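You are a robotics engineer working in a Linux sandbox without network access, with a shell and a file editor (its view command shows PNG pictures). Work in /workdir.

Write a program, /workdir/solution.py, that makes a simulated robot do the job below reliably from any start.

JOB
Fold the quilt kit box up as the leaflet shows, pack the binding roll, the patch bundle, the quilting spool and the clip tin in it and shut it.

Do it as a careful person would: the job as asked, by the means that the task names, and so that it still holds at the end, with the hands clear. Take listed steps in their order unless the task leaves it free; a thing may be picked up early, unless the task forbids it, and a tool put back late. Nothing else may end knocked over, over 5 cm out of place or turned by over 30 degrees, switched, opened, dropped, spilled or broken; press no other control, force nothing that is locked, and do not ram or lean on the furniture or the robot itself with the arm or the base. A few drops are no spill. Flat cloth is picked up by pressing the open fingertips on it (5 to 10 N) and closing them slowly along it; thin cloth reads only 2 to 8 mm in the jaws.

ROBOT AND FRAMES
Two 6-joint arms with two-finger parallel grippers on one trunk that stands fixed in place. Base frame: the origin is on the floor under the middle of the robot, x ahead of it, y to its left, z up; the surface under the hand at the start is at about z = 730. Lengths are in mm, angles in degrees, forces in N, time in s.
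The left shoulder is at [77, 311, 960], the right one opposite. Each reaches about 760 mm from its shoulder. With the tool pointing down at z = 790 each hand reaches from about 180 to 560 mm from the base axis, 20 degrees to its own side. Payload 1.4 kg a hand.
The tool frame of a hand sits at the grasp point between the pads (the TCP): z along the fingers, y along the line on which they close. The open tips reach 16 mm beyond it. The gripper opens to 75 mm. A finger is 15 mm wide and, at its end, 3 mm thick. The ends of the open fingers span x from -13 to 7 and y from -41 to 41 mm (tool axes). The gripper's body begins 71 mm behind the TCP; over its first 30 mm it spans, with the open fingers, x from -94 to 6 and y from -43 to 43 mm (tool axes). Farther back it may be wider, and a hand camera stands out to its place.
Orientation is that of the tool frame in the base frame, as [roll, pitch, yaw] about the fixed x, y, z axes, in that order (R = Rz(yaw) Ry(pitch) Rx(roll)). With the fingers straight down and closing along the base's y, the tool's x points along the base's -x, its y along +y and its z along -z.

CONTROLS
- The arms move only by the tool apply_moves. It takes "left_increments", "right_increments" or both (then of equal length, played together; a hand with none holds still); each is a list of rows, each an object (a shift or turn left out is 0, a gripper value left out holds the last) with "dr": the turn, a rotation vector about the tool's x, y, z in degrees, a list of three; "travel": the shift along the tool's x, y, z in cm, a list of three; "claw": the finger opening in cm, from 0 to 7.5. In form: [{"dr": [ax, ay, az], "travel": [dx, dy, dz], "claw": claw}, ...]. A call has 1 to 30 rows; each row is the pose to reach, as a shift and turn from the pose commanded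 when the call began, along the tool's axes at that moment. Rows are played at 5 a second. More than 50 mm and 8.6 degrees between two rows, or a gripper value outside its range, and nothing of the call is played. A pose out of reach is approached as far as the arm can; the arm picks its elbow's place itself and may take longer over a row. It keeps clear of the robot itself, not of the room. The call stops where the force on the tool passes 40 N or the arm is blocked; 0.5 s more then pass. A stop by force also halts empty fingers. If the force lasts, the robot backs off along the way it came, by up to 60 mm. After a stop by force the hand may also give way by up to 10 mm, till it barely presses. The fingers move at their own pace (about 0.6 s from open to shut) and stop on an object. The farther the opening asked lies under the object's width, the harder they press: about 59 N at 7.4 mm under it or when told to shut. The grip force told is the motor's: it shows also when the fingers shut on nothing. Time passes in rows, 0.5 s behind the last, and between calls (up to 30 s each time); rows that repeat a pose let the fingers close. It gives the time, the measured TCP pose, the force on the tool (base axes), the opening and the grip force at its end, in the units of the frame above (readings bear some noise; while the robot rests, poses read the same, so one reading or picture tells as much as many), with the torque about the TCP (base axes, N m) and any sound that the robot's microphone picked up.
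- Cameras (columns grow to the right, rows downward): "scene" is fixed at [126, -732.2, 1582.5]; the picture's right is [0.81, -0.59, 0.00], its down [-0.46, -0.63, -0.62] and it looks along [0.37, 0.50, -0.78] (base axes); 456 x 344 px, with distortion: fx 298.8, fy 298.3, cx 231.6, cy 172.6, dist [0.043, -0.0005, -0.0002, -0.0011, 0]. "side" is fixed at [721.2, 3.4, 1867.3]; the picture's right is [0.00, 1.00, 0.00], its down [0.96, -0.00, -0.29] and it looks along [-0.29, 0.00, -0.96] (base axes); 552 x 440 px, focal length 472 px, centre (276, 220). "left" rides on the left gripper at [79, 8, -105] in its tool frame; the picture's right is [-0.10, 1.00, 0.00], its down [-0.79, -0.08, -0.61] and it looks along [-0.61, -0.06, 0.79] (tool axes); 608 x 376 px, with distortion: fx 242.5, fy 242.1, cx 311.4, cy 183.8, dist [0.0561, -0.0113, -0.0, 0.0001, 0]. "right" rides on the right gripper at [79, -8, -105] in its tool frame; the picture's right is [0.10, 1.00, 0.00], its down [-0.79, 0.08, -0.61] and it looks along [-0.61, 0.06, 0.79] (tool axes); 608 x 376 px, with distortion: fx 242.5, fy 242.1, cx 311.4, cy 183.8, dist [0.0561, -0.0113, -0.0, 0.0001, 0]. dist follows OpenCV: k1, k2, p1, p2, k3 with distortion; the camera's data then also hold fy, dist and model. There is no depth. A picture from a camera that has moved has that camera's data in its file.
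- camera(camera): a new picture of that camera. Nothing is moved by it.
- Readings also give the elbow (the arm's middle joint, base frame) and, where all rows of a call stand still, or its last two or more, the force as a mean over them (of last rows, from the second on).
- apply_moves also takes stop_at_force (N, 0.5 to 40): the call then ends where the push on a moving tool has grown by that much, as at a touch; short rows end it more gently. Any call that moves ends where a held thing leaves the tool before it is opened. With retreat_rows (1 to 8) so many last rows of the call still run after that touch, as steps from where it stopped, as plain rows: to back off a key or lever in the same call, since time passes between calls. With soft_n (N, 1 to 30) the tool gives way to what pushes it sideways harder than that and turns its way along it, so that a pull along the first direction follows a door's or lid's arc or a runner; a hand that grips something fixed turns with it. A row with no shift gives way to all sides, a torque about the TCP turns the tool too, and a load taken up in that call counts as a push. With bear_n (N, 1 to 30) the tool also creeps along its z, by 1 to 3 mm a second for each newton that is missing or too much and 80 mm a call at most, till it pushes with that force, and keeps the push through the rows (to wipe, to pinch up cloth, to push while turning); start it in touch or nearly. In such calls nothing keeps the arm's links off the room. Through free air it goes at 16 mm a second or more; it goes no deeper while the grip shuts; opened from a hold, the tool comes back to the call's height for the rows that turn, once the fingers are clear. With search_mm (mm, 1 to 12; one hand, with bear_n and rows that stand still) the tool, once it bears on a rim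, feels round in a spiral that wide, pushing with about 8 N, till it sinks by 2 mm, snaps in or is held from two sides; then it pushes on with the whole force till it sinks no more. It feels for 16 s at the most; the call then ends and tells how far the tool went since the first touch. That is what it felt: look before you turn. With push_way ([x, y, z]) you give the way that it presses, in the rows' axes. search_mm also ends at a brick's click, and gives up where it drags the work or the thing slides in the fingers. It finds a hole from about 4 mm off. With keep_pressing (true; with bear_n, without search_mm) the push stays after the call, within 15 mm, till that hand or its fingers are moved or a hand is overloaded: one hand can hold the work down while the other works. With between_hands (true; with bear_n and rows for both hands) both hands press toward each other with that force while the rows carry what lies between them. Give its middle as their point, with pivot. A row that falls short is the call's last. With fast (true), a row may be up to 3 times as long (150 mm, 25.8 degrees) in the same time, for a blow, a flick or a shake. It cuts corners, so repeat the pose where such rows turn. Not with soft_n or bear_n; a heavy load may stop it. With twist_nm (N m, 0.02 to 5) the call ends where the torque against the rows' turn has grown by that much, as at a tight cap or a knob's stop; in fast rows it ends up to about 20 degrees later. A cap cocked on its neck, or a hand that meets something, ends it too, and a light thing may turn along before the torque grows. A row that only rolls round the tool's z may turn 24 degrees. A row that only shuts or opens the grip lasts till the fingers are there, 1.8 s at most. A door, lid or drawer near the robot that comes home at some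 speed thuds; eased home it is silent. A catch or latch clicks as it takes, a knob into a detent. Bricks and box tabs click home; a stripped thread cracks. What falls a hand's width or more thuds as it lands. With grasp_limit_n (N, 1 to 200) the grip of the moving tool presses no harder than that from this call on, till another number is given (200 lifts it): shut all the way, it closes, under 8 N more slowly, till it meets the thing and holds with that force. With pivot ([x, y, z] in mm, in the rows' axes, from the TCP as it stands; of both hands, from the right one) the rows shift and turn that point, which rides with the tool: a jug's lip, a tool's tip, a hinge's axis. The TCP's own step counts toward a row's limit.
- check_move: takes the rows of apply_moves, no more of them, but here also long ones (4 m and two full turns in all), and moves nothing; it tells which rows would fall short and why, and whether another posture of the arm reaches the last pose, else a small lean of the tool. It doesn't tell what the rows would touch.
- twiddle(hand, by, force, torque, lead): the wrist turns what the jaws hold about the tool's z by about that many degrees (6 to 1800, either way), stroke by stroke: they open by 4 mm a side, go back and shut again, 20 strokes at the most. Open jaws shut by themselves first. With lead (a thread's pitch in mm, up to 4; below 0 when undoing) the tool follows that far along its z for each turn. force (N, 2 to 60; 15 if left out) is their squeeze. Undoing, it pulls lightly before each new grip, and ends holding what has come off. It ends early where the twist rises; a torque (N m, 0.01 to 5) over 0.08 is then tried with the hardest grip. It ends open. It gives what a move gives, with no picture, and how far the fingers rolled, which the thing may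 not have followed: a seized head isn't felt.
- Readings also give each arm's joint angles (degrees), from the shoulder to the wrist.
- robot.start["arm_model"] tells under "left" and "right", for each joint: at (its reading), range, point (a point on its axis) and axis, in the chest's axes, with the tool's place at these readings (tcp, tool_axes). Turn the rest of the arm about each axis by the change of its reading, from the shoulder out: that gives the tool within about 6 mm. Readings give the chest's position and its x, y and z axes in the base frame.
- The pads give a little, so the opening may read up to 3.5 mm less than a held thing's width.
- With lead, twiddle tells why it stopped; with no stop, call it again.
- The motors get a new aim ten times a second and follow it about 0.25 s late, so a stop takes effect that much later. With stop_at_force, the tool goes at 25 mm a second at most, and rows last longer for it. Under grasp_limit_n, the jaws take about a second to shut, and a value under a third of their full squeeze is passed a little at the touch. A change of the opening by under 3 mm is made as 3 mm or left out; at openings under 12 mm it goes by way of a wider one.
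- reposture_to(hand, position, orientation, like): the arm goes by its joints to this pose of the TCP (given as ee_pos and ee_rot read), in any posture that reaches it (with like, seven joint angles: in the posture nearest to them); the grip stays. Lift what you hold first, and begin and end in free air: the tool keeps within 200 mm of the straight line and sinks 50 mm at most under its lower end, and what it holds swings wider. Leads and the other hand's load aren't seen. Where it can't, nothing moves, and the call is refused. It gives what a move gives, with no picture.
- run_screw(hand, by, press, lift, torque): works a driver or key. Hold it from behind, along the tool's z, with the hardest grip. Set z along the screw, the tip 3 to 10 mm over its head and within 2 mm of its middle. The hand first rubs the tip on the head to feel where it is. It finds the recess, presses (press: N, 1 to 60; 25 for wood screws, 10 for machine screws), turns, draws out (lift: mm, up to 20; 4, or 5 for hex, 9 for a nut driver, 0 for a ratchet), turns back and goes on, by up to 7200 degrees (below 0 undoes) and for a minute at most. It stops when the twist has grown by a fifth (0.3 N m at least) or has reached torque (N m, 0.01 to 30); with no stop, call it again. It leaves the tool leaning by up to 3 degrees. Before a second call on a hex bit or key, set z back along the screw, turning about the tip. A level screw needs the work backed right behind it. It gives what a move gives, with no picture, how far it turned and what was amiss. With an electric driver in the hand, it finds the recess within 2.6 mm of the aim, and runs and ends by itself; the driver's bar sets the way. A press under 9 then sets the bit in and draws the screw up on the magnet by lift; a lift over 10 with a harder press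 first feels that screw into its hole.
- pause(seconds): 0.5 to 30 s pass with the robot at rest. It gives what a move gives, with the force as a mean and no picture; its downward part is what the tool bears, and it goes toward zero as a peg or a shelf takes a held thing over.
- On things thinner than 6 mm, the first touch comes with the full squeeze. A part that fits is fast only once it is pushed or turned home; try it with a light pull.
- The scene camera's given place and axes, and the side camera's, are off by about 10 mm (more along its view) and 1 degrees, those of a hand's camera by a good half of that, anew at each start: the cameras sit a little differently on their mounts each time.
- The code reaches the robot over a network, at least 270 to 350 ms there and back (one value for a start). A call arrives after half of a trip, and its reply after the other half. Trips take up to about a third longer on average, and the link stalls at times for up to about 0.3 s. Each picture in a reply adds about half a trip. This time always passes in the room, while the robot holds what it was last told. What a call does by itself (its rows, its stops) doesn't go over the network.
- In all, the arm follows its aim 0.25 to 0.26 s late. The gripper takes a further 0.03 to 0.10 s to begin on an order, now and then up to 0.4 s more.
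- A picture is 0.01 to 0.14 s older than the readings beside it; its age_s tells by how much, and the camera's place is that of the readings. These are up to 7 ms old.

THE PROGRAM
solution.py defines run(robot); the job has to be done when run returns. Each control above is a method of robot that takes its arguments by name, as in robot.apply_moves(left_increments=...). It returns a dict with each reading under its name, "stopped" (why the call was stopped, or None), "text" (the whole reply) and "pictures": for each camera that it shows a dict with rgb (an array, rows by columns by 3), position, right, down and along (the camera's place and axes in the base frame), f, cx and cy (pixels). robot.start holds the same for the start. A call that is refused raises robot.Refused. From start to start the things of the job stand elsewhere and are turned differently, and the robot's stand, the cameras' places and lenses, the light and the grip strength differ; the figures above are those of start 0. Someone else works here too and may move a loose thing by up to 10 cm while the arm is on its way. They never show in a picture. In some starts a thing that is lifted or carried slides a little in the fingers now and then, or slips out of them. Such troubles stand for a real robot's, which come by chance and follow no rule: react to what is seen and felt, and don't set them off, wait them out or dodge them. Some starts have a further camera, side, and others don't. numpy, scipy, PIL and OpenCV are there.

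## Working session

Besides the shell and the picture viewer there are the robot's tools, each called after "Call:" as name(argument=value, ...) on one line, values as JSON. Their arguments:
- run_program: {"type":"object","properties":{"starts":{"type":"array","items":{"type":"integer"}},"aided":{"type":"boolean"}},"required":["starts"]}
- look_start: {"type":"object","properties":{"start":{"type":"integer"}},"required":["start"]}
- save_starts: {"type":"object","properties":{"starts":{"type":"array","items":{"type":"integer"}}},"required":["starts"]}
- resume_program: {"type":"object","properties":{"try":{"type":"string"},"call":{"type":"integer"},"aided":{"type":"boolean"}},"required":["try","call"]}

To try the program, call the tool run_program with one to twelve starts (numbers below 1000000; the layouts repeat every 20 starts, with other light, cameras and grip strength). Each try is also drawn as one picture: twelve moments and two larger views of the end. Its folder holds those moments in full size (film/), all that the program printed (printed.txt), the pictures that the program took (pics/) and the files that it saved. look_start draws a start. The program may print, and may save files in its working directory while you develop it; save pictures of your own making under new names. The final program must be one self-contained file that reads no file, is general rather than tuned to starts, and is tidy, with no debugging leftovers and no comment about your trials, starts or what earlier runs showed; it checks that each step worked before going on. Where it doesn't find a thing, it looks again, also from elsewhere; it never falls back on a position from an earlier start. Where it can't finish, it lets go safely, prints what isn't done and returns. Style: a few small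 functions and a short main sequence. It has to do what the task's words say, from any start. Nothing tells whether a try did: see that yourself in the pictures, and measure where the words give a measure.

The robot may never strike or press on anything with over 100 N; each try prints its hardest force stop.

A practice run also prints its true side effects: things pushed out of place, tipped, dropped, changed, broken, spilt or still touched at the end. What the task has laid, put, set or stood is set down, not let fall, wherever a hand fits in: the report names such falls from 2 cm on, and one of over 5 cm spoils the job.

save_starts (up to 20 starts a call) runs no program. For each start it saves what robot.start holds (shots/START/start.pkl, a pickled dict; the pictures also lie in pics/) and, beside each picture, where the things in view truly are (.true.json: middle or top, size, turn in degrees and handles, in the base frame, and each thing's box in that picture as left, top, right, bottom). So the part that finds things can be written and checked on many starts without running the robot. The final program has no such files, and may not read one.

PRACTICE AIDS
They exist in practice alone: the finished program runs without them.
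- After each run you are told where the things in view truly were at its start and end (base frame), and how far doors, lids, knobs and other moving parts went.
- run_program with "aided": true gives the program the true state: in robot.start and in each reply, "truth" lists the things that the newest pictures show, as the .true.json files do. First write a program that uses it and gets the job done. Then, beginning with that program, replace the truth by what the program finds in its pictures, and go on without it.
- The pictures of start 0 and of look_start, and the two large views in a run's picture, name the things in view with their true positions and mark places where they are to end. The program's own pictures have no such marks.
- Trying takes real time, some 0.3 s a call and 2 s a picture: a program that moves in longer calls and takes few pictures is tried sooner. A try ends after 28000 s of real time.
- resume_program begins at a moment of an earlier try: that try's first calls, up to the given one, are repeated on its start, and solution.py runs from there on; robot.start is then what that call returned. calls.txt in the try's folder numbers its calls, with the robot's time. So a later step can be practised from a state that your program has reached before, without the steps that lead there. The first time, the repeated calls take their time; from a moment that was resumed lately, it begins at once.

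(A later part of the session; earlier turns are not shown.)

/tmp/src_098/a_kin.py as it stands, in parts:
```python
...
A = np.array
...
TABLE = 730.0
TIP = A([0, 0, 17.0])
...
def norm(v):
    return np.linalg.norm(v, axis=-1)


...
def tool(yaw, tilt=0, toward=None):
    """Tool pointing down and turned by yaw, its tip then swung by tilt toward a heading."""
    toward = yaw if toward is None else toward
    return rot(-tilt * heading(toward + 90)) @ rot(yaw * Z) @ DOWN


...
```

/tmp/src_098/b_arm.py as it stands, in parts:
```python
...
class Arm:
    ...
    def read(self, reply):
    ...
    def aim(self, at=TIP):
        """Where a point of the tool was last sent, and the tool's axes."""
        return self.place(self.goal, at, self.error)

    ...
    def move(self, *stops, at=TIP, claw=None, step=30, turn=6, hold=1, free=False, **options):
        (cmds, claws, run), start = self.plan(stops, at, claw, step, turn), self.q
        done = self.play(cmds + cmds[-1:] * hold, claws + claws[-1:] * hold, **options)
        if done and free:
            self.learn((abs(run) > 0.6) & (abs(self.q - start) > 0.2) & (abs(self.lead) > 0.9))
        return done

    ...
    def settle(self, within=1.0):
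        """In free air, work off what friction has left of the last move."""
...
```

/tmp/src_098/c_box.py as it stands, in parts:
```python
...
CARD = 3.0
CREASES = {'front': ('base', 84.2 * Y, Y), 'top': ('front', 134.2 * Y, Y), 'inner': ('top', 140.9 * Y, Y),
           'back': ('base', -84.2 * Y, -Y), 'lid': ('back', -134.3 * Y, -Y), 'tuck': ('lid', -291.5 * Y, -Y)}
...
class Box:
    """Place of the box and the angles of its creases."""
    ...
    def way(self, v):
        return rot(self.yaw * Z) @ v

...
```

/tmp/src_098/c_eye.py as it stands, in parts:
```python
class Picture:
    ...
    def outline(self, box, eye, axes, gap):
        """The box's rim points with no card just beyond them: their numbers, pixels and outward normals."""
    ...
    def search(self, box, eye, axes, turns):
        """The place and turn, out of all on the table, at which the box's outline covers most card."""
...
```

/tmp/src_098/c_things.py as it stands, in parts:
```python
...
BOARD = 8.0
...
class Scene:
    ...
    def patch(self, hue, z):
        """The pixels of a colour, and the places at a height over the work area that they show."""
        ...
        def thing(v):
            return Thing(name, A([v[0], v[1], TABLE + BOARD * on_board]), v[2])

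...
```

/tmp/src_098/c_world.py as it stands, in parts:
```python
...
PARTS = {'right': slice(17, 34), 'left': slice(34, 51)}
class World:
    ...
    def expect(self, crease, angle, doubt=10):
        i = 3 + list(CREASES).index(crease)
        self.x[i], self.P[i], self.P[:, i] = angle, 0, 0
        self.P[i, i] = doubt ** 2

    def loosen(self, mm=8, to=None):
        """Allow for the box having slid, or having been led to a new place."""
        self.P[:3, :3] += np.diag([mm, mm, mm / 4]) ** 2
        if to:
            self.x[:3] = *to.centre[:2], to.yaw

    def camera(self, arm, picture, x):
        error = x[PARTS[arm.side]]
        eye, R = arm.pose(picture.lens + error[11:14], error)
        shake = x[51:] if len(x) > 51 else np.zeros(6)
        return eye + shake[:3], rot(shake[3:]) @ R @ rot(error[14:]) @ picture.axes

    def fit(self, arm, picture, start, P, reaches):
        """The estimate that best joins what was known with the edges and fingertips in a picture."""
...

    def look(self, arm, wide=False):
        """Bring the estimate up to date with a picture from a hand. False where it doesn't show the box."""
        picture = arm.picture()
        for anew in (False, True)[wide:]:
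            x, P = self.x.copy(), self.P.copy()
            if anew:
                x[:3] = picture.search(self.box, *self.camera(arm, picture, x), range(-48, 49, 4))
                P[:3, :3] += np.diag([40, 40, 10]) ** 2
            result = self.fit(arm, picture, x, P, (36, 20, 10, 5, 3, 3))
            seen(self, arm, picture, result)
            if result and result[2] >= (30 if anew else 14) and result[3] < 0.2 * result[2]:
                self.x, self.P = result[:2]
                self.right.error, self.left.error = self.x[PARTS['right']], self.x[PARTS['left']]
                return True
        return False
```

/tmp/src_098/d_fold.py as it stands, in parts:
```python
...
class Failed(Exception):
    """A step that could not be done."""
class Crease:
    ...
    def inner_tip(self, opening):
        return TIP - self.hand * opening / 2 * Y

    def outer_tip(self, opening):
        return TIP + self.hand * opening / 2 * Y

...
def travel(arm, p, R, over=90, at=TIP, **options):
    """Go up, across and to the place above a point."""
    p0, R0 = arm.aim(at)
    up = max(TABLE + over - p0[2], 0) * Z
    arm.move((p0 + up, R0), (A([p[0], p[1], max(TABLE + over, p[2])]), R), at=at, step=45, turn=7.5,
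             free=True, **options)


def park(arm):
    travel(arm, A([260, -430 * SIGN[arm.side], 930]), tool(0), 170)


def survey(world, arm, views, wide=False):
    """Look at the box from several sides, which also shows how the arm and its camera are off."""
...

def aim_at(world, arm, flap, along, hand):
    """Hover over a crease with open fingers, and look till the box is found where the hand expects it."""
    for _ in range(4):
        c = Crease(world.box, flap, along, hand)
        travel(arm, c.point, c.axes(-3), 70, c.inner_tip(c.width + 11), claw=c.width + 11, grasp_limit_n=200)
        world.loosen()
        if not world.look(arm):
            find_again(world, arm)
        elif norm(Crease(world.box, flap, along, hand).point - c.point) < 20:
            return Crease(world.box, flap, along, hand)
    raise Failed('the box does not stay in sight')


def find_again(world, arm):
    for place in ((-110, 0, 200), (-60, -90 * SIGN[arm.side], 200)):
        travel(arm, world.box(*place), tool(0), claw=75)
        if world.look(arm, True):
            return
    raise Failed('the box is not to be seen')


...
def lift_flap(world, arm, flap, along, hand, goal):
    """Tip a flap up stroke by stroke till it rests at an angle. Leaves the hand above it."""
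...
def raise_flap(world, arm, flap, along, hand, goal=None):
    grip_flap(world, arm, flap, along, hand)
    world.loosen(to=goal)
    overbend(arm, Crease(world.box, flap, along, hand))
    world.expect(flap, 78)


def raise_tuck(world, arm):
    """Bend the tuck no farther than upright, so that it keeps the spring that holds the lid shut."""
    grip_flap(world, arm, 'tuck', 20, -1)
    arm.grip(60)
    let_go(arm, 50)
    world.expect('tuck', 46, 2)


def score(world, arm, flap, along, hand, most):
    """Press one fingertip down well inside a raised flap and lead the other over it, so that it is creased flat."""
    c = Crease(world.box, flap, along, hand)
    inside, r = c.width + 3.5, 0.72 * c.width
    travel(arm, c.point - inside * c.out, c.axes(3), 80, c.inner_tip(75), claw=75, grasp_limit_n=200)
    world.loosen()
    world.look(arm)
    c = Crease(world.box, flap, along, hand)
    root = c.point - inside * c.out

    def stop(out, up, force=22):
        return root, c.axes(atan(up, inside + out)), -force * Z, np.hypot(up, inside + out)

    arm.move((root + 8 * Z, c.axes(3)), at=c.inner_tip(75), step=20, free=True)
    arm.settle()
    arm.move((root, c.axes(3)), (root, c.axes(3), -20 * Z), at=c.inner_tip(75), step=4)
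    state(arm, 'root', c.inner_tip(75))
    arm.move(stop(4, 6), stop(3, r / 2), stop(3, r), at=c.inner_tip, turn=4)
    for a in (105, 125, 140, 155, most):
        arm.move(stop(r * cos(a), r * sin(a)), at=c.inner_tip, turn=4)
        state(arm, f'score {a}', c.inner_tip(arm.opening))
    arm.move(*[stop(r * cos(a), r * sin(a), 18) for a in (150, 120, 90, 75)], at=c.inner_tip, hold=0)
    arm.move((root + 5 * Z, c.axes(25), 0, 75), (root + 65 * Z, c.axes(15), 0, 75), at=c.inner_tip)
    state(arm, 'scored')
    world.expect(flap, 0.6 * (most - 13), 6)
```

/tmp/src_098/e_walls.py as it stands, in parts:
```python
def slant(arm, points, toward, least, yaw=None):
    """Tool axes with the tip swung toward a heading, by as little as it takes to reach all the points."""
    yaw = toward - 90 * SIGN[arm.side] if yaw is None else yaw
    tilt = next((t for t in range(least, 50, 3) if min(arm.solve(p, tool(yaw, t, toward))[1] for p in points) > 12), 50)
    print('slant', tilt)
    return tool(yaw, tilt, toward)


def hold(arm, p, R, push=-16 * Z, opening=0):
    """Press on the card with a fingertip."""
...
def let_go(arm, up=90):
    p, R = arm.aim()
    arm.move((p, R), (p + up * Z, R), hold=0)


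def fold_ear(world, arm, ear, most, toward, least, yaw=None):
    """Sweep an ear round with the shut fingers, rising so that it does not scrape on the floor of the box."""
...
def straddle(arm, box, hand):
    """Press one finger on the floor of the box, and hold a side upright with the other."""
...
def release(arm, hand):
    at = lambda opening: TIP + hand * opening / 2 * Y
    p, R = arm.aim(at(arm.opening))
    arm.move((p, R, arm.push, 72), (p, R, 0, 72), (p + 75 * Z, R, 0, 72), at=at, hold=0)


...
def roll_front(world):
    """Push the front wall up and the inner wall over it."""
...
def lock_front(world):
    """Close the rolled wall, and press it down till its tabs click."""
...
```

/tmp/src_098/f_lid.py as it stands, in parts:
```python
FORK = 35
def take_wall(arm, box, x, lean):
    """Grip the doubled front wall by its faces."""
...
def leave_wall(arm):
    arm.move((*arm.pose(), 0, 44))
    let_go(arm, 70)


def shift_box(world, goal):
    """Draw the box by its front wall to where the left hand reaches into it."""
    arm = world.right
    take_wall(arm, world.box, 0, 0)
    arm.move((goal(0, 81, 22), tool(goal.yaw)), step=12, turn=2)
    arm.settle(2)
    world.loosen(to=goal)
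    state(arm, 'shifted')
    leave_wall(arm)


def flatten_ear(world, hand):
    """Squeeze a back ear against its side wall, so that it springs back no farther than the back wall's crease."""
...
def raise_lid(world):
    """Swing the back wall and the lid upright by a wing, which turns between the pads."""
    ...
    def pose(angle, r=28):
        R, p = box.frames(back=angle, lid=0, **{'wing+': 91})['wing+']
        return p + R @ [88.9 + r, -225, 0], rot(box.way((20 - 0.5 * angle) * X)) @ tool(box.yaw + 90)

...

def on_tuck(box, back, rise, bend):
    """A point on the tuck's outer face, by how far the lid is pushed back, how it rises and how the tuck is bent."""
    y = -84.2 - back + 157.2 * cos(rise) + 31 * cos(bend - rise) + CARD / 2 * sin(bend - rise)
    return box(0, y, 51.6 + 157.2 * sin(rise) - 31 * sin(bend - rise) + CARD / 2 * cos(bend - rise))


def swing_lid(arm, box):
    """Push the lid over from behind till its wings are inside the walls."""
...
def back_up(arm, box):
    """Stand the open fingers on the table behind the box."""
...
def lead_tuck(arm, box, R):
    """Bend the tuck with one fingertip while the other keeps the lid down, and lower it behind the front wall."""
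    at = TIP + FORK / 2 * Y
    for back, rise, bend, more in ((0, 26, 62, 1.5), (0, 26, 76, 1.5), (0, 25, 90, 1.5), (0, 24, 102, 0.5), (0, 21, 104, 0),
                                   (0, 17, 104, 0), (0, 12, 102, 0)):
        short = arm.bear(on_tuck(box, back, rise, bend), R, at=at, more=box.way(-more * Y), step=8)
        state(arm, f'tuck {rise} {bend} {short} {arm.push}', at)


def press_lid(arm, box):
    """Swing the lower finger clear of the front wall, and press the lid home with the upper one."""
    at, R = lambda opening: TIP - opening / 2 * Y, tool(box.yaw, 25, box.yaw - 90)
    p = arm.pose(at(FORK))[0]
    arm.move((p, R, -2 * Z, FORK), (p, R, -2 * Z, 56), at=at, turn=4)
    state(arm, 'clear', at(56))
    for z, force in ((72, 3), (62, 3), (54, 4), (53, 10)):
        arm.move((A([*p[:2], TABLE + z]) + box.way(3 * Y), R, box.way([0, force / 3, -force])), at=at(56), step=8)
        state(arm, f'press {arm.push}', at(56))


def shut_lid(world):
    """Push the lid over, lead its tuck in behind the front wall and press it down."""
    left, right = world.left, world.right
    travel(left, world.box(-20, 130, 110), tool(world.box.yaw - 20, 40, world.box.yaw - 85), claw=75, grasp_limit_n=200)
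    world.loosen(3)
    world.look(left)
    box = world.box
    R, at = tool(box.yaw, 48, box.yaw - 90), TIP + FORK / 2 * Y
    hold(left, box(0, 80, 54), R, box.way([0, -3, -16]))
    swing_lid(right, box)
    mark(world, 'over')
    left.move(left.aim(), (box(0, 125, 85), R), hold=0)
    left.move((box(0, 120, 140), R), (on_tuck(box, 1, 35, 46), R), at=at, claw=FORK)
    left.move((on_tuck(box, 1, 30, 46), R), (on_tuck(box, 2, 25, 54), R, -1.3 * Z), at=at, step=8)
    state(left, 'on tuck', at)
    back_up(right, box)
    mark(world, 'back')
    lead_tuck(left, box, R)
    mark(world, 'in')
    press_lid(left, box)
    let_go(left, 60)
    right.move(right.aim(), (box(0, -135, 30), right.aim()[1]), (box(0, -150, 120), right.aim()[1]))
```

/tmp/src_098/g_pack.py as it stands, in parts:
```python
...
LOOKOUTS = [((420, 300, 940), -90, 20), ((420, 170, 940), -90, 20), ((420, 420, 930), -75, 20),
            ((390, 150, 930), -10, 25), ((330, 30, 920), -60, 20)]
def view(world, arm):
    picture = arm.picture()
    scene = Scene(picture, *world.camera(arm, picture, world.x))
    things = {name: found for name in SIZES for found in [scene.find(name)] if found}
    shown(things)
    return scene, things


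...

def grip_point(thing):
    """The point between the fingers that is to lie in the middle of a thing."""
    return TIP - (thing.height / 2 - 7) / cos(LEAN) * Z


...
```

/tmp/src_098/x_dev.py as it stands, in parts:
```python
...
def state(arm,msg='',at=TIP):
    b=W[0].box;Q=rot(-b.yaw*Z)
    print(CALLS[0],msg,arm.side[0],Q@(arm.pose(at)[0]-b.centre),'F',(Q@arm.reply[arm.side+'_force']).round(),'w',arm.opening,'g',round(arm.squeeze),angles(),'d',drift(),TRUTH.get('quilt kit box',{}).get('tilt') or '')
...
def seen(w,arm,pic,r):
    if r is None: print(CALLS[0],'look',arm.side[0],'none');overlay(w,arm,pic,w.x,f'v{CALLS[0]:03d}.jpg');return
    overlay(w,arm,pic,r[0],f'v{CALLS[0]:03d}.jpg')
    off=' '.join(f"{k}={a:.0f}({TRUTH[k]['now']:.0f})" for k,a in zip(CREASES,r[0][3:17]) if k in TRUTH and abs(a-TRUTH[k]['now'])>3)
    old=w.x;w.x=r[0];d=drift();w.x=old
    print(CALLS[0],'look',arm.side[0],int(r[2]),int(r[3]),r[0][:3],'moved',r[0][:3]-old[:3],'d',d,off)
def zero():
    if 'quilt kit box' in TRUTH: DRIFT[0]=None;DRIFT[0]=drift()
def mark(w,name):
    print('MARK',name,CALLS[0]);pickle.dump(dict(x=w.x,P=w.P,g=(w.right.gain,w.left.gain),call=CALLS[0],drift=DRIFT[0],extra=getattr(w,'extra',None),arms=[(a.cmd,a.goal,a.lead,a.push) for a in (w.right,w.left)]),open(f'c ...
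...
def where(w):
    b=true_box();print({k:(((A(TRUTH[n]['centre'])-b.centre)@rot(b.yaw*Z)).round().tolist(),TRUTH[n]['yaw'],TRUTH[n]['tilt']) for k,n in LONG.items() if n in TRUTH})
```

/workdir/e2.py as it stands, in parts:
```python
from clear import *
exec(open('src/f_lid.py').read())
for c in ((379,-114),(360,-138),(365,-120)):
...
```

```bash
cd /workdir && python3 - <<'E'
s=open('src/d_fold.py').read()
s=s.replace("inside, r = c.width + 3.5, 0.72 * c.width","inside, r = 54, 0.72 * c.width")
s=s.replace("state(arm, f'score {a}', c.inner_tip(arm.opening))","state(arm, f'score {a} {arm.pose(c.outer_tip(arm.opening))[0][2]-TABLE:.0f}', c.inner_tip(arm.opening))")
s=s.replace('''def aim_at(''','''def review(world, arm, place=(-60, -120, 190), yaw=0, guesses=({},)):
    """Look at the whole box from above."""
    travel(arm, world.box(*place), tool(yaw), claw=75, grasp_limit_n=200)
    world.loosen()
    if not world.look(arm, guesses=guesses):
        find_again(world, arm)


def aim_at(''')
open('src/d_fold.py','w').write(s)

s=open('src/c_world.py').read()
i=s.index("    def look(")
s=s[:i]+'''    def suppose(self, arm, picture, angles, anew):
        """The fit that begins at these crease angles and, if anew, wherever the box is found on the table."""
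        x, P = self.x.copy(), self.P.copy()
        x[3:17] = list({**self.box.angle, **angles}.values())
        if anew:
            x[:3] = picture.search(Box(x[:2], x[2], x[3:17]), *self.camera(arm, picture, x), range(-48, 49, 4))
            P[:3, :3] += np.diag([40, 40, 10]) ** 2
        return self.fit(arm, picture, x, P, (36, 20, 10, 5, 3, 3)) or (x, P, 0, 0)

    def look(self, arm, wide=False, guesses=({},)):
        """Bring the estimate up to date with a picture from a hand. False where it doesn't show the box."""
        picture = arm.picture()
        for anew in (False, True)[wide:]:
            x, P, borne, denied = max((self.suppose(arm, picture, angles, anew) for angles in guesses),
                                      key=lambda fit: fit[2] - 2 * fit[3])
            seen(self, arm, picture, (x, P, borne, denied))
            if borne >= (30 if anew else 14) and denied < 0.2 * borne:
                self.x, self.P = x, P
                self.right.error, self.left.error = x[PARTS['right']], x[PARTS['left']]
                return True
        return False
'''
open('src/c_world.py','w').write(s)

s=open('src/f_lid.py').read()
s=s.replace('''def shift_box(world, goal):
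    """Draw the box by its front wall to where the left hand reaches into it."""
    arm = world.right
    take_wall(arm, world.box, 0, 0)
    arm.move((goal(0, 81, 22), tool(goal.yaw)), step=12, turn=2)
    arm.settle(2)
    world.loosen(to=goal)
    state(arm, 'shifted')
    leave_wall(arm)
''','''def shift_box(world, arm, goal, x=0, lean=0):
    """Draw the box to a place by its front wall, and keep hold of it."""
    take_wall(arm, world.box, x, lean)
    arm.move((goal(x, 81, 22), tool(goal.yaw, lean)), step=12, turn=2)
    arm.settle(2)
    world.loosen(to=goal)
    state(arm, 'shifted')
''')
i=s.index("def press_lid")
s=s[:i]+'''def press_lid(arm, box):
    """Swing the lower finger clear of the front wall, and press the lid down flush with the upper one."""
    at, R, force = lambda opening: TIP - opening / 2 * Y, tool(box.yaw, 25, box.yaw - 90), 2
    p = arm.pose(at(arm.opening))[0]
    arm.move((p, R, -force * Z, FORK), (p, R, -force * Z, 56), at=at, turn=4)
    state(arm, 'clear', at(56))
    for z in (70, 60, 55, 54, 54, 54):
        arm.move((A([*p[:2], TABLE + z]) + box.way(3 * Y), R, box.way([0, force / 3, -force])), at=at, step=8)
        state(arm, f'press {arm.push}', at(56))
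        height = arm.pose(at(56))[0][2] - TABLE
        force = np.clip(force + (height - z) / 4, 0, 14)
        if height < 55.5:
            break


def push_shut(world):
    """Push the lid over, lead its tuck in behind the front wall and press it down."""
    left, right, box = world.left, world.right, world.box
    R, at = tool(box.yaw, 48, box.yaw - 90), TIP + FORK / 2 * Y
    hold(left, box(0, 80, 54), R, box.way([0, -3, -16]))
    swing_lid(right, box)
    left.move(left.aim(), (box(0, 125, 85), R), hold=0)
    left.move((box(0, 120, 140), R), (on_tuck(box, 35, 46), R), at=at, claw=FORK)
    left.move((on_tuck(box, 30, 46), R), (on_tuck(box, 26, 54), R, -1.3 * Z), at=at, step=8)
    state(left, 'on tuck', at)
    back_up(right, box)
    lead_tuck(left, box, R)
    press_lid(left, box)
    let_go(left, 60)
    right.move(right.aim(), (box(0, -135, 30), right.aim()[1]), (box(0, -170, 150), right.aim()[1]))


def shut_lid(world):
    for _ in range(3):
        box = world.box
        travel(world.left, box(-20, 130, 110), tool(box.yaw - 20, 40, box.yaw - 85), claw=75, grasp_limit_n=200)
        world.loosen(3)
        world.look(world.left)
        push_shut(world)
        park(world.left)
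        for crease, angle, doubt in (('back', 88, 3), ('lid', 91, 10), ('tuck', 87, 5)):
            world.expect(crease, angle, doubt)
        review(world, world.right, (-110, -30, 250), guesses=[{}, {'lid': 78}, {'lid': 55, 'tuck': 50},
                                                              {'back': 55, 'lid': 45, 'tuck': 50}])
        if world.box.angle['back'] + world.box.angle['lid'] > 174:
            return
    raise Failed('the lid does not stay shut')
'''
s=s.replace("def on_tuck(box, back, rise, bend):","def on_tuck(box, rise, bend):").replace("by how far the lid is pushed back, how it rises and how the tuck is bent","by how the lid rises and how the tuck is bent").replace("y = -84.2 - back + ","y = -84.2 + ")
s=s.replace("""for back, rise, bend, more in ((0, 26, 62, 1.5), (0, 26, 76, 1.5), (0, 25, 90, 1.5), (0, 24, 102, 0.5), (0, 21, 104, 0),
                                   (0, 17, 104, 0), (0, 12, 102, 0)):""","""for rise, bend, more in ((26, 62, 2), (26, 74, 1.5), (25, 86, 1), (24, 96, 0), (21, 100, -0.5), (17, 100, -0.5), (12, 100, 0)):""").replace("on_tuck(box, back, rise, bend)","on_tuck(box, rise, bend)")
open('src/f_lid.py','w').write(s)

s=open('src/g_pack.py').read()
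s=s.replace('''def grip_point(''','''def free_limit(world):
    """The y up to which the table is free of the things and their board."""
    for place, yaw, tilt in (((350, 150, 960), -30, 15), *LOOKOUTS):
        travel(world.left, A(place), tool(yaw, tilt), 110, claw=75, grasp_limit_n=200)
        scene, things = view(world, world.left)
        outlines = [thing.outline() for thing, miss in things.values() if miss < 5]
        if len(outlines) > 1:
            board, places = scene.patch('board', TABLE + BOARD)[1], np.vstack(outlines)
            places = np.vstack([places, board[norm(board[:, None] - places[::4]).min(1) < 80]])
            print('limit', places[:, 1].min())
            return places[:, 1].min()
    raise Failed('the things to pack are not to be seen')


def grip_point(''')
open('src/g_pack.py','w').write(s)

open('src/h_main.py','w').write('''

def fold_sides(world):
    """Find the blank, draw it to where both hands reach it, and stand its sides up."""
    arm = world.right
    travel(arm, A([300, -300, 950]), tool(0), 170)
    limit = free_limit(world)
    park(world.left)
    survey(world, arm, [((-90, 0, 200), tool(0)), ((-70, -30, 120), tool(75)), ((-30, 60, 110), tool(-70, 25, 10)),
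                        ((-50, -70, 110), tool(10, 30, 80)), ((-30, 10, 110), tool(-30, 25, -60))], wide=True)
    zero()
    x, y, _ = world.box.centre
    raise_flap(world, arm, 'side-', -20, 1, Box([np.clip(x, 355, 372), min(-220, max(y, limit - 220))], 0))
    raise_flap(world, arm, 'side+', 20, -1)
    score(world, arm, 'side+', 20, -1, 168)
    score(world, arm, 'side-', -20, 1, 168)


def fold_back_ears(world):
    left, right = world.left, world.right
    lift_flap(world, right, 'inner', -25, 1, 22)
    travel(right, world.box(-20, -200, 130), tool(0))
    survey(world, left, [((-90, 190, 170), tool(-30, 10, -60)), ((-30, 170, 120), tool(30, 30, -70)),
                         ((-20, 190, 120), tool(-80, 25, -50)), ((-60, 120, 120), tool(0, 35, -90))])
    p = world.box(0, 40, CARD)
    hold(left, p, slant(left, [p], -70, 35))
    fold_ear(world, right, 'back ear+', 120, 90, 15, -70)
    fold_ear(world, right, 'back ear-', 120, 90, 15, -60)
    let_go(left)
    left.move((world.box(0, 190, 120), left.aim()[1]))


def fold_front_ears(world):
    left, right = world.left, world.right
    travel(right, world.box(0, -30, 130), tool(30, 15, 90), claw=75, grasp_limit_n=200)
    world.loosen()
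    if not world.look(right):
        find_again(world, right)
    straddle(right, world.box, -1)
    fold_ear(world, left, 'front ear-', 150, -90, 20, 45)
    release(right, -1)
    straddle(right, world.box, 1)
    fold_ear(world, left, 'front ear+', 150, -55, 20)


def fold_front(world):
    roll_front(world)
    lock_front(world)
    for crease in ('front', 'top', 'inner', 'side+', 'side-', 'front ear+', 'front ear-'):
        world.expect(crease, 89.5, 0.5)
    review(world, world.right)


def fold_lid_flaps(world):
    """Draw the box toward the things, and stand the lid's wings and its tuck up."""
    arm, limit = world.right, free_limit(world)
    park(world.left)
    shift_box(world, arm, Box([np.clip(world.box.centre[0], 360, 370), min(-150, limit - 145)], 0))
    leave_wall(arm)
    for wing, hand in (('wing-', -1), ('wing+', 1)):
        raise_flap(world, arm, wing, 0, hand)
        score(world, arm, wing, 0, hand, 176)
    raise_tuck(world, arm)
    review(world, arm)


def fold_back(world):
    left, right, limit = world.left, world.right, free_limit(world)
    shift_box(world, left, Box([np.clip(world.box.centre[0], 355, 370), min(-115, limit - 100)], 0), -60, 15)
    left.move((*left.pose(), -8 * Z))
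    review(world, right)
    flatten_ear(world, -1)
    flatten_ear(world, 1)
    raise_lid(world)
    leave_wall(left)
    travel(left, world.box(0, 200, 130), tool(-30))
    review(world, right, (-60, -200, 260), -20)
    park(right)


STEPS = (fold_sides, fold_back_ears, fold_front_ears, fold_front, fold_lid_flaps, fold_back, pack, shut_lid)
''')
s=open('src/x_dev.py').read()
s+='''def steps(w,first=0,last=99):
    for i,f in enumerate(STEPS):
        if first<=i<=last:
            f(w);w.robot.camera(camera='scene');print('DONE',f.__name__,' '.join(f"{k.replace('front ','f').replace('back ','b')}={TRUTH[k]['now']:.0f}" for k in CREASES if k in TRUTH and abs(TRUTH[k]['now'])>2))
            if f is pack: where(w)
            mark(w,str(i+1))
'''
open('src/x_dev.py','w').write(s)
E
cat > q.sh <<'E'
#!/bin/bash
# q.sh N : summary of the last N runs ; q.sh run from to [width]: calls from..to of that run
cd /workdir
if [ $# -le 1 ]; then for d in $(ls -d runs/* | tail -${1:-1}); do echo "== $d $(grep MARK $d/out.txt | cut -d' ' -f3 | tr '\n' ' ')"; grep 'DONE' $d/out.txt | tail -1; grep 'FAILED\|^!\|REACH' $d/out.txt | grep -v click | sed -e 's/  */ /g; s/\[ /[/g' | cut -c1-170 | tail -5; tail -3 $d/printed.txt | grep -v FAILED | cut -c1-200; done
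else sed -e 's/  */ /g; s/\[ /[/g' runs/$1_*/out.txt | awk -v a=$2 -v b=$3 '{ if ($1 ~ /^[0-9]+$/) n=$1; else if ($1=="want") n+=1; if (n>=a && n<=b) print }' | cut -c1-${4:-150}; fi
E
chmod +x q.sh
./mk.sh <<'E'
def main(w): steps(w)
E
```

```text
(no output)
```

Call:
run_program(starts=[16,2,3,8], aided=true)

```text
start 16: the program ran to its end; ended at 522 s after 275 calls; force stops 0; side effects: kit box inner is still touched; picture: runs/099_start16/film.png
truly, at the start (base frame, mm): quilt kit box middle [431.0, -170.0, 731.0], turned 176.0 degrees; binding roll middle [299.0, 189.0, 753.0], turned -90.0 degrees; quilt kit box inside top [431.0, -172.0, 733.0], turned 176.0 degrees; patch bundle middle [423.0, 125.0, 749.0], turned -86.0 degrees; quilting spool middle [326.0, 117.0, 755.0], turned -90.0 degrees; clip tin middle [401.0, 195.0, 747.0], turned -93.0 degrees; quilt kit box right front ear middle [321.0, -52.0, 731.0], turned to -0.0 degrees (shut 90.0, open 0.0); quilt kit box right side middle [313.0, -161.0, 731.0], turned to 0.0 degrees (shut 90.0, open 0.0); parts board middle [361.0, 157.0, 734.0], turned -90.0 degrees; quilt kit box front wall middle [439.0, -61.0, 731.0], turned to -0.0 degrees (shut 90.0, open 0.0); quilt kit box right back ear middle [305.0, -270.0, 731.0], turned to 0.0 degrees (shut 90.0, open 0.0); quilt kit box wall top middle [441.0, -33.0, 731.0], turned to -0.0 degrees (shut 90.0, open 0.0); quilt kit box inner wall middle [444.0, -5.0, 731.0], turned to -0.0 degrees (shut 90.0, open 0.0); quilt kit box back wall middle [423.0, -279.0, 731.0], turned to -0.0 degrees (shut 90.0, open 0.0); quilt kit box right lid wing middle [307.0, -378.0, 731.0], turned to 0.0 degrees (shut 90.0, open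 0.0); quilt kit box left front ear middle [558.0, -69.0, 731.0], turned to -0.0 degrees (shut 90.0, open 0.0)
truly, at the end (base frame, mm): quilt kit box middle [537.0, -235.0, 732.0], turned -108.0 degrees; binding roll middle [299.0, 189.0, 753.0], turned -90.0 degrees; quilt kit box inside top [538.0, -235.0, 733.0], turned -108.0 degrees; patch bundle middle [423.0, 125.0, 749.0], turned -86.0 degrees; quilting spool middle [326.0, 117.0, 755.0], turned -90.0 degrees; clip tin middle [401.0, 195.0, 747.0], turned -93.0 degrees; quilt kit box inner wall middle [385.0, -187.0, 756.0], turned to 23.4 degrees (shut 90.0, open 0.0); quilt kit box wall top middle [406.0, -193.0, 740.0], turned to 7.6 degrees (shut 90.0, open 0.0); quilt kit box front wall middle [433.0, -202.0, 735.0], turned to 8.2 degrees (shut 90.0, open 0.0); quilt kit box left front ear middle [481.0, -142.0, 763.0], turned to 88.9 degrees (shut 90.0, open 0.0); quilt kit box right front ear middle [435.0, -277.0, 762.0], turned to 83.6 degrees (shut 90.0, open 0.0); quilt kit box left side middle [567.0, -139.0, 756.0], turned to 75.7 degrees (shut 90.0, open 0.0); parts board middle [361.0, 157.0, 734.0], turned -90.0 degrees; quilt kit box right side middle [507.0, -329.0, 756.0], turned to 77.1 degrees (shut 90.0, open 0.0); quilt kit box left back ear middle [646.0, -191.0, 762.0], turned to 67.9 degrees (shut 90.0, open 0.0); quilt kit box right back ear middle [600.0, -331.0, 762.0], turned to 72.0 degrees (shut 90.0, open 0.0)
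truly, parts that move: quilt kit box right front ear turns from 90 (shut) to 0 (open) degrees: -0 at the start, -7.4 to 164.2 on the way, 83.6 at the end; quilt kit box right side turns from 90 (shut) to 0 (open) degrees: 0 at the start, 0 to 137.6 on the way, 77.1 at the end; quilt kit box front wall turns from 90 (shut) to 0 (open) degrees: -0 at the start, -0.1 to 91.9 on the way, 8.2 at the end; quilt kit box right back ear turns from 90 (shut) to 0 (open) degrees: 0 at the start, -7.4 to 143.1 on the way, 72 at the end; quilt kit box wall top turns from 90 (shut) to 0 (open) degrees: -0 at the start, -0.6 to 37.9 on the way, 7.6 at the end; quilt kit box inner wall turns from 90 (shut) to 0 (open) degrees: -0 at the start, -0.6 to 50.6 on the way, 23.4 at the end; quilt kit box back wall turns from 90 (shut) to 0 (open) degrees: -0 at the start, -2 to 0.4 on the way, -0 at the end; quilt kit box right lid wing turns from 90 (shut) to 0 (open) degrees: 0 at the start, 0 to 0.3 on the way, 0.3 at the end
FAILED the box gives way under the finger

start 2: the program crashed; ended at 301 s after 144 calls; force stops 0; side effects: kit box left side is still touched; picture: runs/099_start2/film.png
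truly, at the start (base frame, mm): quilt kit box middle [454.0, -306.0, 731.0], turned -174.0 degrees; binding roll middle [410.0, 123.0, 753.0], turned -115.0 degrees; quilt kit box inside top [454.0, -308.0, 733.0], turned -174.0 degrees; patch bundle middle [496.0, 13.0, 749.0], turned -111.0 degrees; quilting spool middle [404.0, 46.0, 755.0], turned -115.0 degrees; clip tin middle [505.0, 86.0, 747.0], turned -118.0 degrees; quilt kit box right side middle [336.0, -319.0, 731.0], turned to 0.0 degrees (shut 90.0, open 0.0); quilt kit box right front ear middle [324.0, -210.0, 731.0], turned to -0.0 degrees (shut 90.0, open 0.0); quilt kit box front wall middle [442.0, -198.0, 731.0], turned to -0.0 degrees (shut 90.0, open 0.0); quilt kit box wall top middle [439.0, -169.0, 731.0], turned to -0.0 degrees (shut 90.0, open 0.0); quilt kit box inner wall middle [436.0, -142.0, 731.0], turned to -0.0 degrees (shut 90.0, open 0.0); quilt kit box right back ear middle [347.0, -427.0, 731.0], turned to 0.0 degrees (shut 90.0, open 0.0); quilt kit box back wall middle [465.0, -415.0, 731.0], turned to -0.0 degrees (shut 90.0, open 0.0); quilt kit box left side middle [572.0, -294.0, 731.0], turned to 0.0 degrees (shut 90.0, open 0.0); quilt kit box left front ear middle [560.0, -184.0, 731.0], turned to -0.0 degrees (shut 90.0, open 0.0); quilt kit box left back ear middle [583.0, -402.0, 731.0], turned to 0.0 degrees (shut 90.0, open 0.0)
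truly, at the end (base frame, mm): quilt kit box middle [372.0, -233.0, 731.0], turned 177.0 degrees; binding roll middle [410.0, 123.0, 753.0], turned -115.0 degrees; quilt kit box inside top [372.0, -234.0, 733.0], turned 177.0 degrees; patch bundle middle [496.0, 13.0, 749.0], turned -111.0 degrees; quilting spool middle [404.0, 46.0, 755.0], turned -115.0 degrees; clip tin middle [505.0, 86.0, 747.0], turned -118.0 degrees; quilt kit box left side middle [449.0, -236.0, 750.0], turned to 131.6 degrees (shut 90.0, open 0.0); quilt kit box left back ear middle [444.0, -345.0, 750.0], turned to -0.7 degrees (shut 90.0, open 0.0); quilt kit box back wall middle [367.0, -342.0, 731.0], turned to 0.0 degrees (shut 90.0, open 0.0); quilt kit box left front ear middle [454.0, -126.0, 750.0], turned to -0.7 degrees (shut 90.0, open 0.0); quilt kit box front wall middle [377.0, -124.0, 732.0], turned to 0.1 degrees (shut 90.0, open 0.0); quilt kit box right side middle [270.0, -228.0, 755.0], turned to 69.0 degrees (shut 90.0, open 0.0); quilt kit box wall top middle [378.0, -95.0, 732.0], turned to 0.0 degrees (shut 90.0, open 0.0); quilt kit box right back ear middle [265.0, -337.0, 755.0], turned to -0.9 degrees (shut 90.0, open 0.0); quilt kit box inner wall middle [380.0, -67.0, 732.0], turned to 0.0 degrees (shut 90.0, open 0.0); quilt kit box right front ear middle [274.0, -118.0, 755.0], turned to -0.9 degrees (shut 90.0, open 0.0)
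truly, parts that move: quilt kit box right side turns from 90 (shut) to 0 (open) degrees: 0 at the start, 0 to 135.1 on the way, 69 at the end; quilt kit box right front ear turns from 90 (shut) to 0 (open) degrees: -0 at the start, -0.9 to -0 on the way, -0.9 at the end; quilt kit box front wall turns from 90 (shut) to 0 (open) degrees: -0 at the start, -0 to 0.2 on the way, 0.1 at the end; quilt kit box wall top turns from 90 (shut) to 0 (open) degrees: -0 at the start, -0 to -0 on the way, 0 at the end; quilt kit box inner wall turns from 90 (shut) to 0 (open) degrees: -0 at the start, -0 to -0 on the way, 0 at the end; quilt kit box right back ear turns from 90 (shut) to 0 (open) degrees: 0 at the start, -0.9 to 0 on the way, -0.9 at the end; quilt kit box back wall turns from 90 (shut) to 0 (open) degrees: -0 at the start, -0 to 0.2 on the way, 0 at the end; quilt kit box left side turns from 90 (shut) to 0 (open) degrees: 0 at the start, 0 to 141.5 on the way, 131.6 at the end
Traceback (most recent call last):
  File "solution.py", line 1424, in run
    main(w)
    ~~~~^^^
  File "solution.py", line 1446, in main
    def main(w): steps(w)
                 ~~~~~^^^
  File "solution.py", line 1442, in steps
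    f(w);w.robot.camera(camera='scene');print('DONE',f.__name__,' '.join(f"{k.replace('front ','f').replace('back ','b')}={TRUTH[k]['now']:.0f}" for k in CREASES if k in TRUTH and abs(TRUTH[k]['now'])>2))
    ~^^^
  File "solution.py", line 1293, in fold_sides
    score(world, arm, 'side+', 20, -1, 168)
    ~~~~~^^^^^^^^^^^^^^^^^^^^^^^^^^^^^^^^^^
  File "solution.py", line 839, in score
    arm.move(stop(r * cos(a), r * sin(a)), at=c.inner_tip, turn=4)
    ~~~~~~~~^^^^^^^^^^^^^^^^^^^^^^^^^^^^^^^^^^^^^^^^^^^^^^^^^^^^^^
  File "solution.py", line 258, in move
    done = self.play(cmds + cmds[-1:] * hold, claws + claws[-1:] * hold, **options)
  File "solution.py", line 208, in play
    self.read(self.robot.apply_moves(**self.increments(rows[:30]), **options))
              ~~~~~~~~~~~~~~~~~~~~~~^^^^^^^^^^^^^^^^^^^^^^^^^^^^^^^^^^^^^^^^^
  File "solution.py", line 1414, in f
    CALLS[0]+=1;o=getattr(s.r,k)(**kw);take(o);return o
                  ~~~~~~~~~~~~~~^^^^^^
Refused: row 1 steps farther than a row can; nothing moved

start 3: the program crashed; ended at 258 s after 127 calls; force stops 0; side effects: kit box right side is still touched; picture: runs/099_start3/film.png
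truly, at the start (base frame, mm): quilt kit box middle [393.0, -210.0, 731.0], turned 141.0 degrees; binding roll middle [478.0, 269.0, 753.0], turned -133.0 degrees; quilt kit box inside top [392.0, -211.0, 733.0], turned 141.0 degrees; patch bundle middle [526.0, 138.0, 749.0], turned -129.0 degrees; quilting spool middle [449.0, 198.0, 755.0], turned -133.0 degrees; clip tin middle [557.0, 204.0, 747.0], turned -136.0 degrees; quilt kit box right side middle [301.0, -135.0, 731.0], turned to 0.0 degrees (shut 90.0, open 0.0); quilt kit box right front ear middle [371.0, -50.0, 731.0], turned to -0.0 degrees (shut 90.0, open 0.0); quilt kit box right back ear middle [232.0, -220.0, 731.0], turned to 0.0 degrees (shut 90.0, open 0.0); quilt kit box front wall middle [462.0, -125.0, 731.0], turned to -0.0 degrees (shut 90.0, open 0.0); quilt kit box wall top middle [480.0, -103.0, 731.0], turned to -0.0 degrees (shut 90.0, open 0.0); quilt kit box back wall middle [324.0, -295.0, 731.0], turned to -0.0 degrees (shut 90.0, open 0.0); quilt kit box inner wall middle [497.0, -82.0, 731.0], turned to -0.0 degrees (shut 90.0, open 0.0); quilt kit box right lid wing middle [172.0, -310.0, 731.0], turned to 0.0 degrees (shut 90.0, open 0.0); quilt kit box left side middle [485.0, -285.0, 731.0], turned to 0.0 degrees (shut 90.0, open 0.0); quilt kit box left front ear middle [554.0, -200.0, 731.0], turned to -0.0 degrees (shut 90.0, open 0.0)
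truly, at the end (base frame, mm): quilt kit box middle [368.0, -218.0, 731.0], turned 178.0 degrees; binding roll middle [478.0, 269.0, 753.0], turned -133.0 degrees; quilt kit box inside top [368.0, -220.0, 733.0], turned 178.0 degrees; patch bundle middle [526.0, 138.0, 749.0], turned -129.0 degrees; quilting spool middle [449.0, 198.0, 755.0], turned -133.0 degrees; clip tin middle [557.0, 204.0, 747.0], turned -136.0 degrees; quilt kit box right side middle [291.0, -216.0, 751.0], turned to 129.5 degrees (shut 90.0, open 0.0); quilt kit box right back ear middle [287.0, -325.0, 751.0], turned to -0.5 degrees (shut 90.0, open 0.0); quilt kit box back wall middle [365.0, -327.0, 731.0], turned to 0.0 degrees (shut 90.0, open 0.0); quilt kit box right front ear middle [294.0, -106.0, 751.0], turned to -0.6 degrees (shut 90.0, open 0.0); quilt kit box front wall middle [371.0, -109.0, 732.0], turned to 0.1 degrees (shut 90.0, open 0.0); quilt kit box left side middle [466.0, -221.0, 756.0], turned to 80.6 degrees (shut 90.0, open 0.0); quilt kit box wall top middle [372.0, -81.0, 732.0], turned to 0.0 degrees (shut 90.0, open 0.0); quilt kit box left back ear middle [462.0, -330.0, 756.0], turned to 0.1 degrees (shut 90.0, open 0.0); quilt kit box inner wall middle [373.0, -53.0, 732.0], turned to 0.0 degrees (shut 90.0, open 0.0); quilt kit box lid middle [361.0, -431.0, 731.0], turned to -0.0 degrees (shut 90.0, open 0.0)
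truly, parts that move: quilt kit box right side turns from 90 (shut) to 0 (open) degrees: 0 at the start, 0 to 136.9 on the way, 129.5 at the end; quilt kit box right front ear turns from 90 (shut) to 0 (open) degrees: -0 at the start, -2.2 to -0 on the way, -0.6 at the end; quilt kit box right back ear turns from 90 (shut) to 0 (open) degrees: 0 at the start, -2.2 to 0 on the way, -0.5 at the end; quilt kit box front wall turns from 90 (shut) to 0 (open) degrees: -0 at the start, -0 to 0.5 on the way, 0.1 at the end; quilt kit box wall top turns from 90 (shut) to 0 (open) degrees: -0 at the start, -0 to -0 on the way, 0 at the end; quilt kit box back wall turns from 90 (shut) to 0 (open) degrees: -0 at the start, -1 to 0.1 on the way, 0 at the end; quilt kit box inner wall turns from 90 (shut) to 0 (open) degrees: -0 at the start, -0 to -0 on the way, 0 at the end; quilt kit box right lid wing turns from 90 (shut) to 0 (open) degrees: 0 at the start, 0 to 0 on the way, 0 at the end
Traceback (most recent call last):
  File "solution.py", line 1424, in run
    main(w)
    ~~~~^^^
  File "solution.py", line 1446, in main
    def main(w): steps(w)
                 ~~~~~^^^
  File "solution.py", line 1442, in steps
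    f(w);w.robot.camera(camera='scene');print('DONE',f.__name__,' '.join(f"{k.replace('front ','f').replace('back ','b')}={TRUTH[k]['now']:.0f}" for k in CREASES if k in TRUTH and abs(TRUTH[k]['now'])>2))
    ~^^^
  File "solution.py", line 1294, in fold_sides
    score(world, arm, 'side-', -20, 1, 168)
    ~~~~~^^^^^^^^^^^^^^^^^^^^^^^^^^^^^^^^^^
  File "solution.py", line 839, in score
    arm.move(stop(r * cos(a), r * sin(a)), at=c.inner_tip, turn=4)
    ~~~~~~~~^^^^^^^^^^^^^^^^^^^^^^^^^^^^^^^^^^^^^^^^^^^^^^^^^^^^^^
  File "solution.py", line 258, in move
    done = self.play(cmds + cmds[-1:] * hold, claws + claws[-1:] * hold, **options)
  File "solution.py", line 208, in play
    self.read(self.robot.apply_moves(**self.increments(rows[:30]), **options))
              ~~~~~~~~~~~~~~~~~~~~~~^^^^^^^^^^^^^^^^^^^^^^^^^^^^^^^^^^^^^^^^^
  File "solution.py", line 1414, in f
    CALLS[0]+=1;o=getattr(s.r,k)(**kw);take(o);return o
                  ~~~~~~~~~~~~~~^^^^^^
Refused: row 1 steps farther than a row can; nothing moved

start 8: the program ran to its end; ended at 195 s after 99 calls; force stops 0; side effects: none; picture: runs/099_start8/film.png
truly, at the start (base frame, mm): quilt kit box middle [470.0, -60.0, 731.0], turned 167.0 degrees; binding roll middle [412.0, 268.0, 753.0], turned -42.0 degrees; quilt kit box inside top [469.0, -61.0, 733.0], turned 167.0 degrees; patch bundle middle [543.0, 318.0, 749.0], turned -38.0 degrees; quilting spool middle [484.0, 240.0, 755.0], turned -42.0 degrees; clip tin middle [476.0, 348.0, 747.0], turned -45.0 degrees; quilt kit box right side middle [354.0, -33.0, 731.0], turned to 0.0 degrees (shut 90.0, open 0.0); quilt kit box right back ear middle [330.0, -139.0, 731.0], turned to 0.0 degrees (shut 90.0,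 open 0.0); quilt kit box right front ear middle [379.0, 74.0, 731.0], turned to -0.0 degrees (shut 90.0, open 0.0); quilt kit box right lid wing middle [315.0, -246.0, 731.0], turned to 0.0 degrees (shut 90.0, open 0.0); parts board middle [477.0, 293.0, 734.0], turned -42.0 degrees; quilt kit box back wall middle [445.0, -166.0, 731.0], turned to -0.0 degrees (shut 90.0, open 0.0); quilt kit box front wall middle [494.0, 47.0, 731.0], turned to -0.0 degrees (shut 90.0, open 0.0); quilt kit box lid middle [422.0, -267.0, 731.0], turned to 0.0 degrees (shut 90.0, open 0.0); quilt kit box wall top middle [501.0, 75.0, 731.0], turned to -0.0 degrees (shut 90.0, open 0.0); quilt kit box inner wall middle [507.0, 102.0, 731.0], turned to -0.0 degrees (shut 90.0, open 0.0)
truly, at the end (base frame, mm): quilt kit box middle [460.0, -62.0, 732.0], turned 168.0 degrees; binding roll middle [412.0, 268.0, 753.0], turned -42.0 degrees; quilt kit box inside top [460.0, -63.0, 733.0], turned 168.0 degrees; patch bundle middle [543.0, 318.0, 749.0], turned -38.0 degrees; quilting spool middle [484.0, 240.0, 755.0], turned -42.0 degrees; clip tin middle [476.0, 348.0, 747.0], turned -45.0 degrees; quilt kit box right side middle [349.0, -37.0, 746.0], turned to 34.1 degrees (shut 90.0, open 0.0); quilt kit box right back ear middle [326.0, -144.0, 746.0], turned to 0.0 degrees (shut 90.0, open 0.0); quilt kit box right front ear middle [372.0, 70.0, 746.0], turned to 0.0 degrees (shut 90.0, open 0.0); quilt kit box back wall middle [437.0, -168.0, 731.0], turned to -0.0 degrees (shut 90.0, open 0.0); quilt kit box front wall middle [484.0, 45.0, 732.0], turned to 0.0 degrees (shut 90.0, open 0.0); quilt kit box right lid wing middle [308.0, -250.0, 732.0], turned to 0.0 degrees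 (shut 90.0, open 0.0); quilt kit box wall top middle [490.0, 73.0, 732.0], turned to 0.0 degrees (shut 90.0, open 0.0); quilt kit box inner wall middle [495.0, 100.0, 732.0], turned to 0.0 degrees (shut 90.0, open 0.0); quilt kit box lid middle [415.0, -270.0, 731.0], turned to 0.0 degrees (shut 90.0, open 0.0); quilt kit box left side middle [576.0, -87.0, 732.0], turned to 0.0 degrees (shut 90.0, open 0.0)
truly, parts that move: quilt kit box right side turns from 90 (shut) to 0 (open) degrees: 0 at the start, 0 to 69.5 on the way, 34.1 at the end; quilt kit box right back ear turns from 90 (shut) to 0 (open) degrees: 0 at the start, 0 to 0 on the way, 0 at the end; quilt kit box right front ear turns from 90 (shut) to 0 (open) degrees: -0 at the start, -0 to -0 on the way, 0 at the end; quilt kit box right lid wing turns from 90 (shut) to 0 (open) degrees: 0 at the start, 0 to 0 on the way, 0 at the end; quilt kit box back wall turns from 90 (shut) to 0 (open) degrees: -0 at the start, -0 to -0 on the way, -0 at the end; quilt kit box front wall turns from 90 (shut) to 0 (open) degrees: -0 at the start, -0 to 0.1 on the way, 0 at the end; quilt kit box lid turns from 90 (shut) to 0 (open) degrees: 0 at the start, 0 to 0 on the way, 0 at the end; quilt kit box wall top turns from 90 (shut) to 0 (open) degrees: -0 at the start, -0 to -0 on the way, 0 at the end
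FAILED the side- does not come up
```

```bash
cd /workdir; ./q.sh 4
```

```text
== runs/099_start16 141 195 229 
DONE fold_front_ears inner=21 side-=79 fear-=84 bear-=73 side+=87 fear+=89 bear+=68
! 259 right ['stopped in row 2 (right hand): the held thing left the tool; the commanded pose is now the measured one']
! 260 right ['stopped in row 1 (right hand): the held thing left the tool; the commanded pose is now the measured one']
! 274 right ['stopped in row 9 (right hand): the held thing left the tool; the commanded pose is now the measured one']
FAILED the box gives way under the finger
== runs/099_start2 
! 143 right ['stopped in row 3 (right hand): the held thing left the tool; the commanded pose is now the measured one']
Refused: row 1 steps farther than a row can; nothing moved
== runs/099_start3 
! 126 right ['stopped in row 3 (right hand): the held thing left the tool; the commanded pose is now the measured one']
Refused: row 1 steps farther than a row can; nothing moved
== runs/099_start8 
! 97 right ['stopped in row 4 (right hand): the held thing left the tool; the commanded pose is now the measured one']
FAILED the side- does not come up
```

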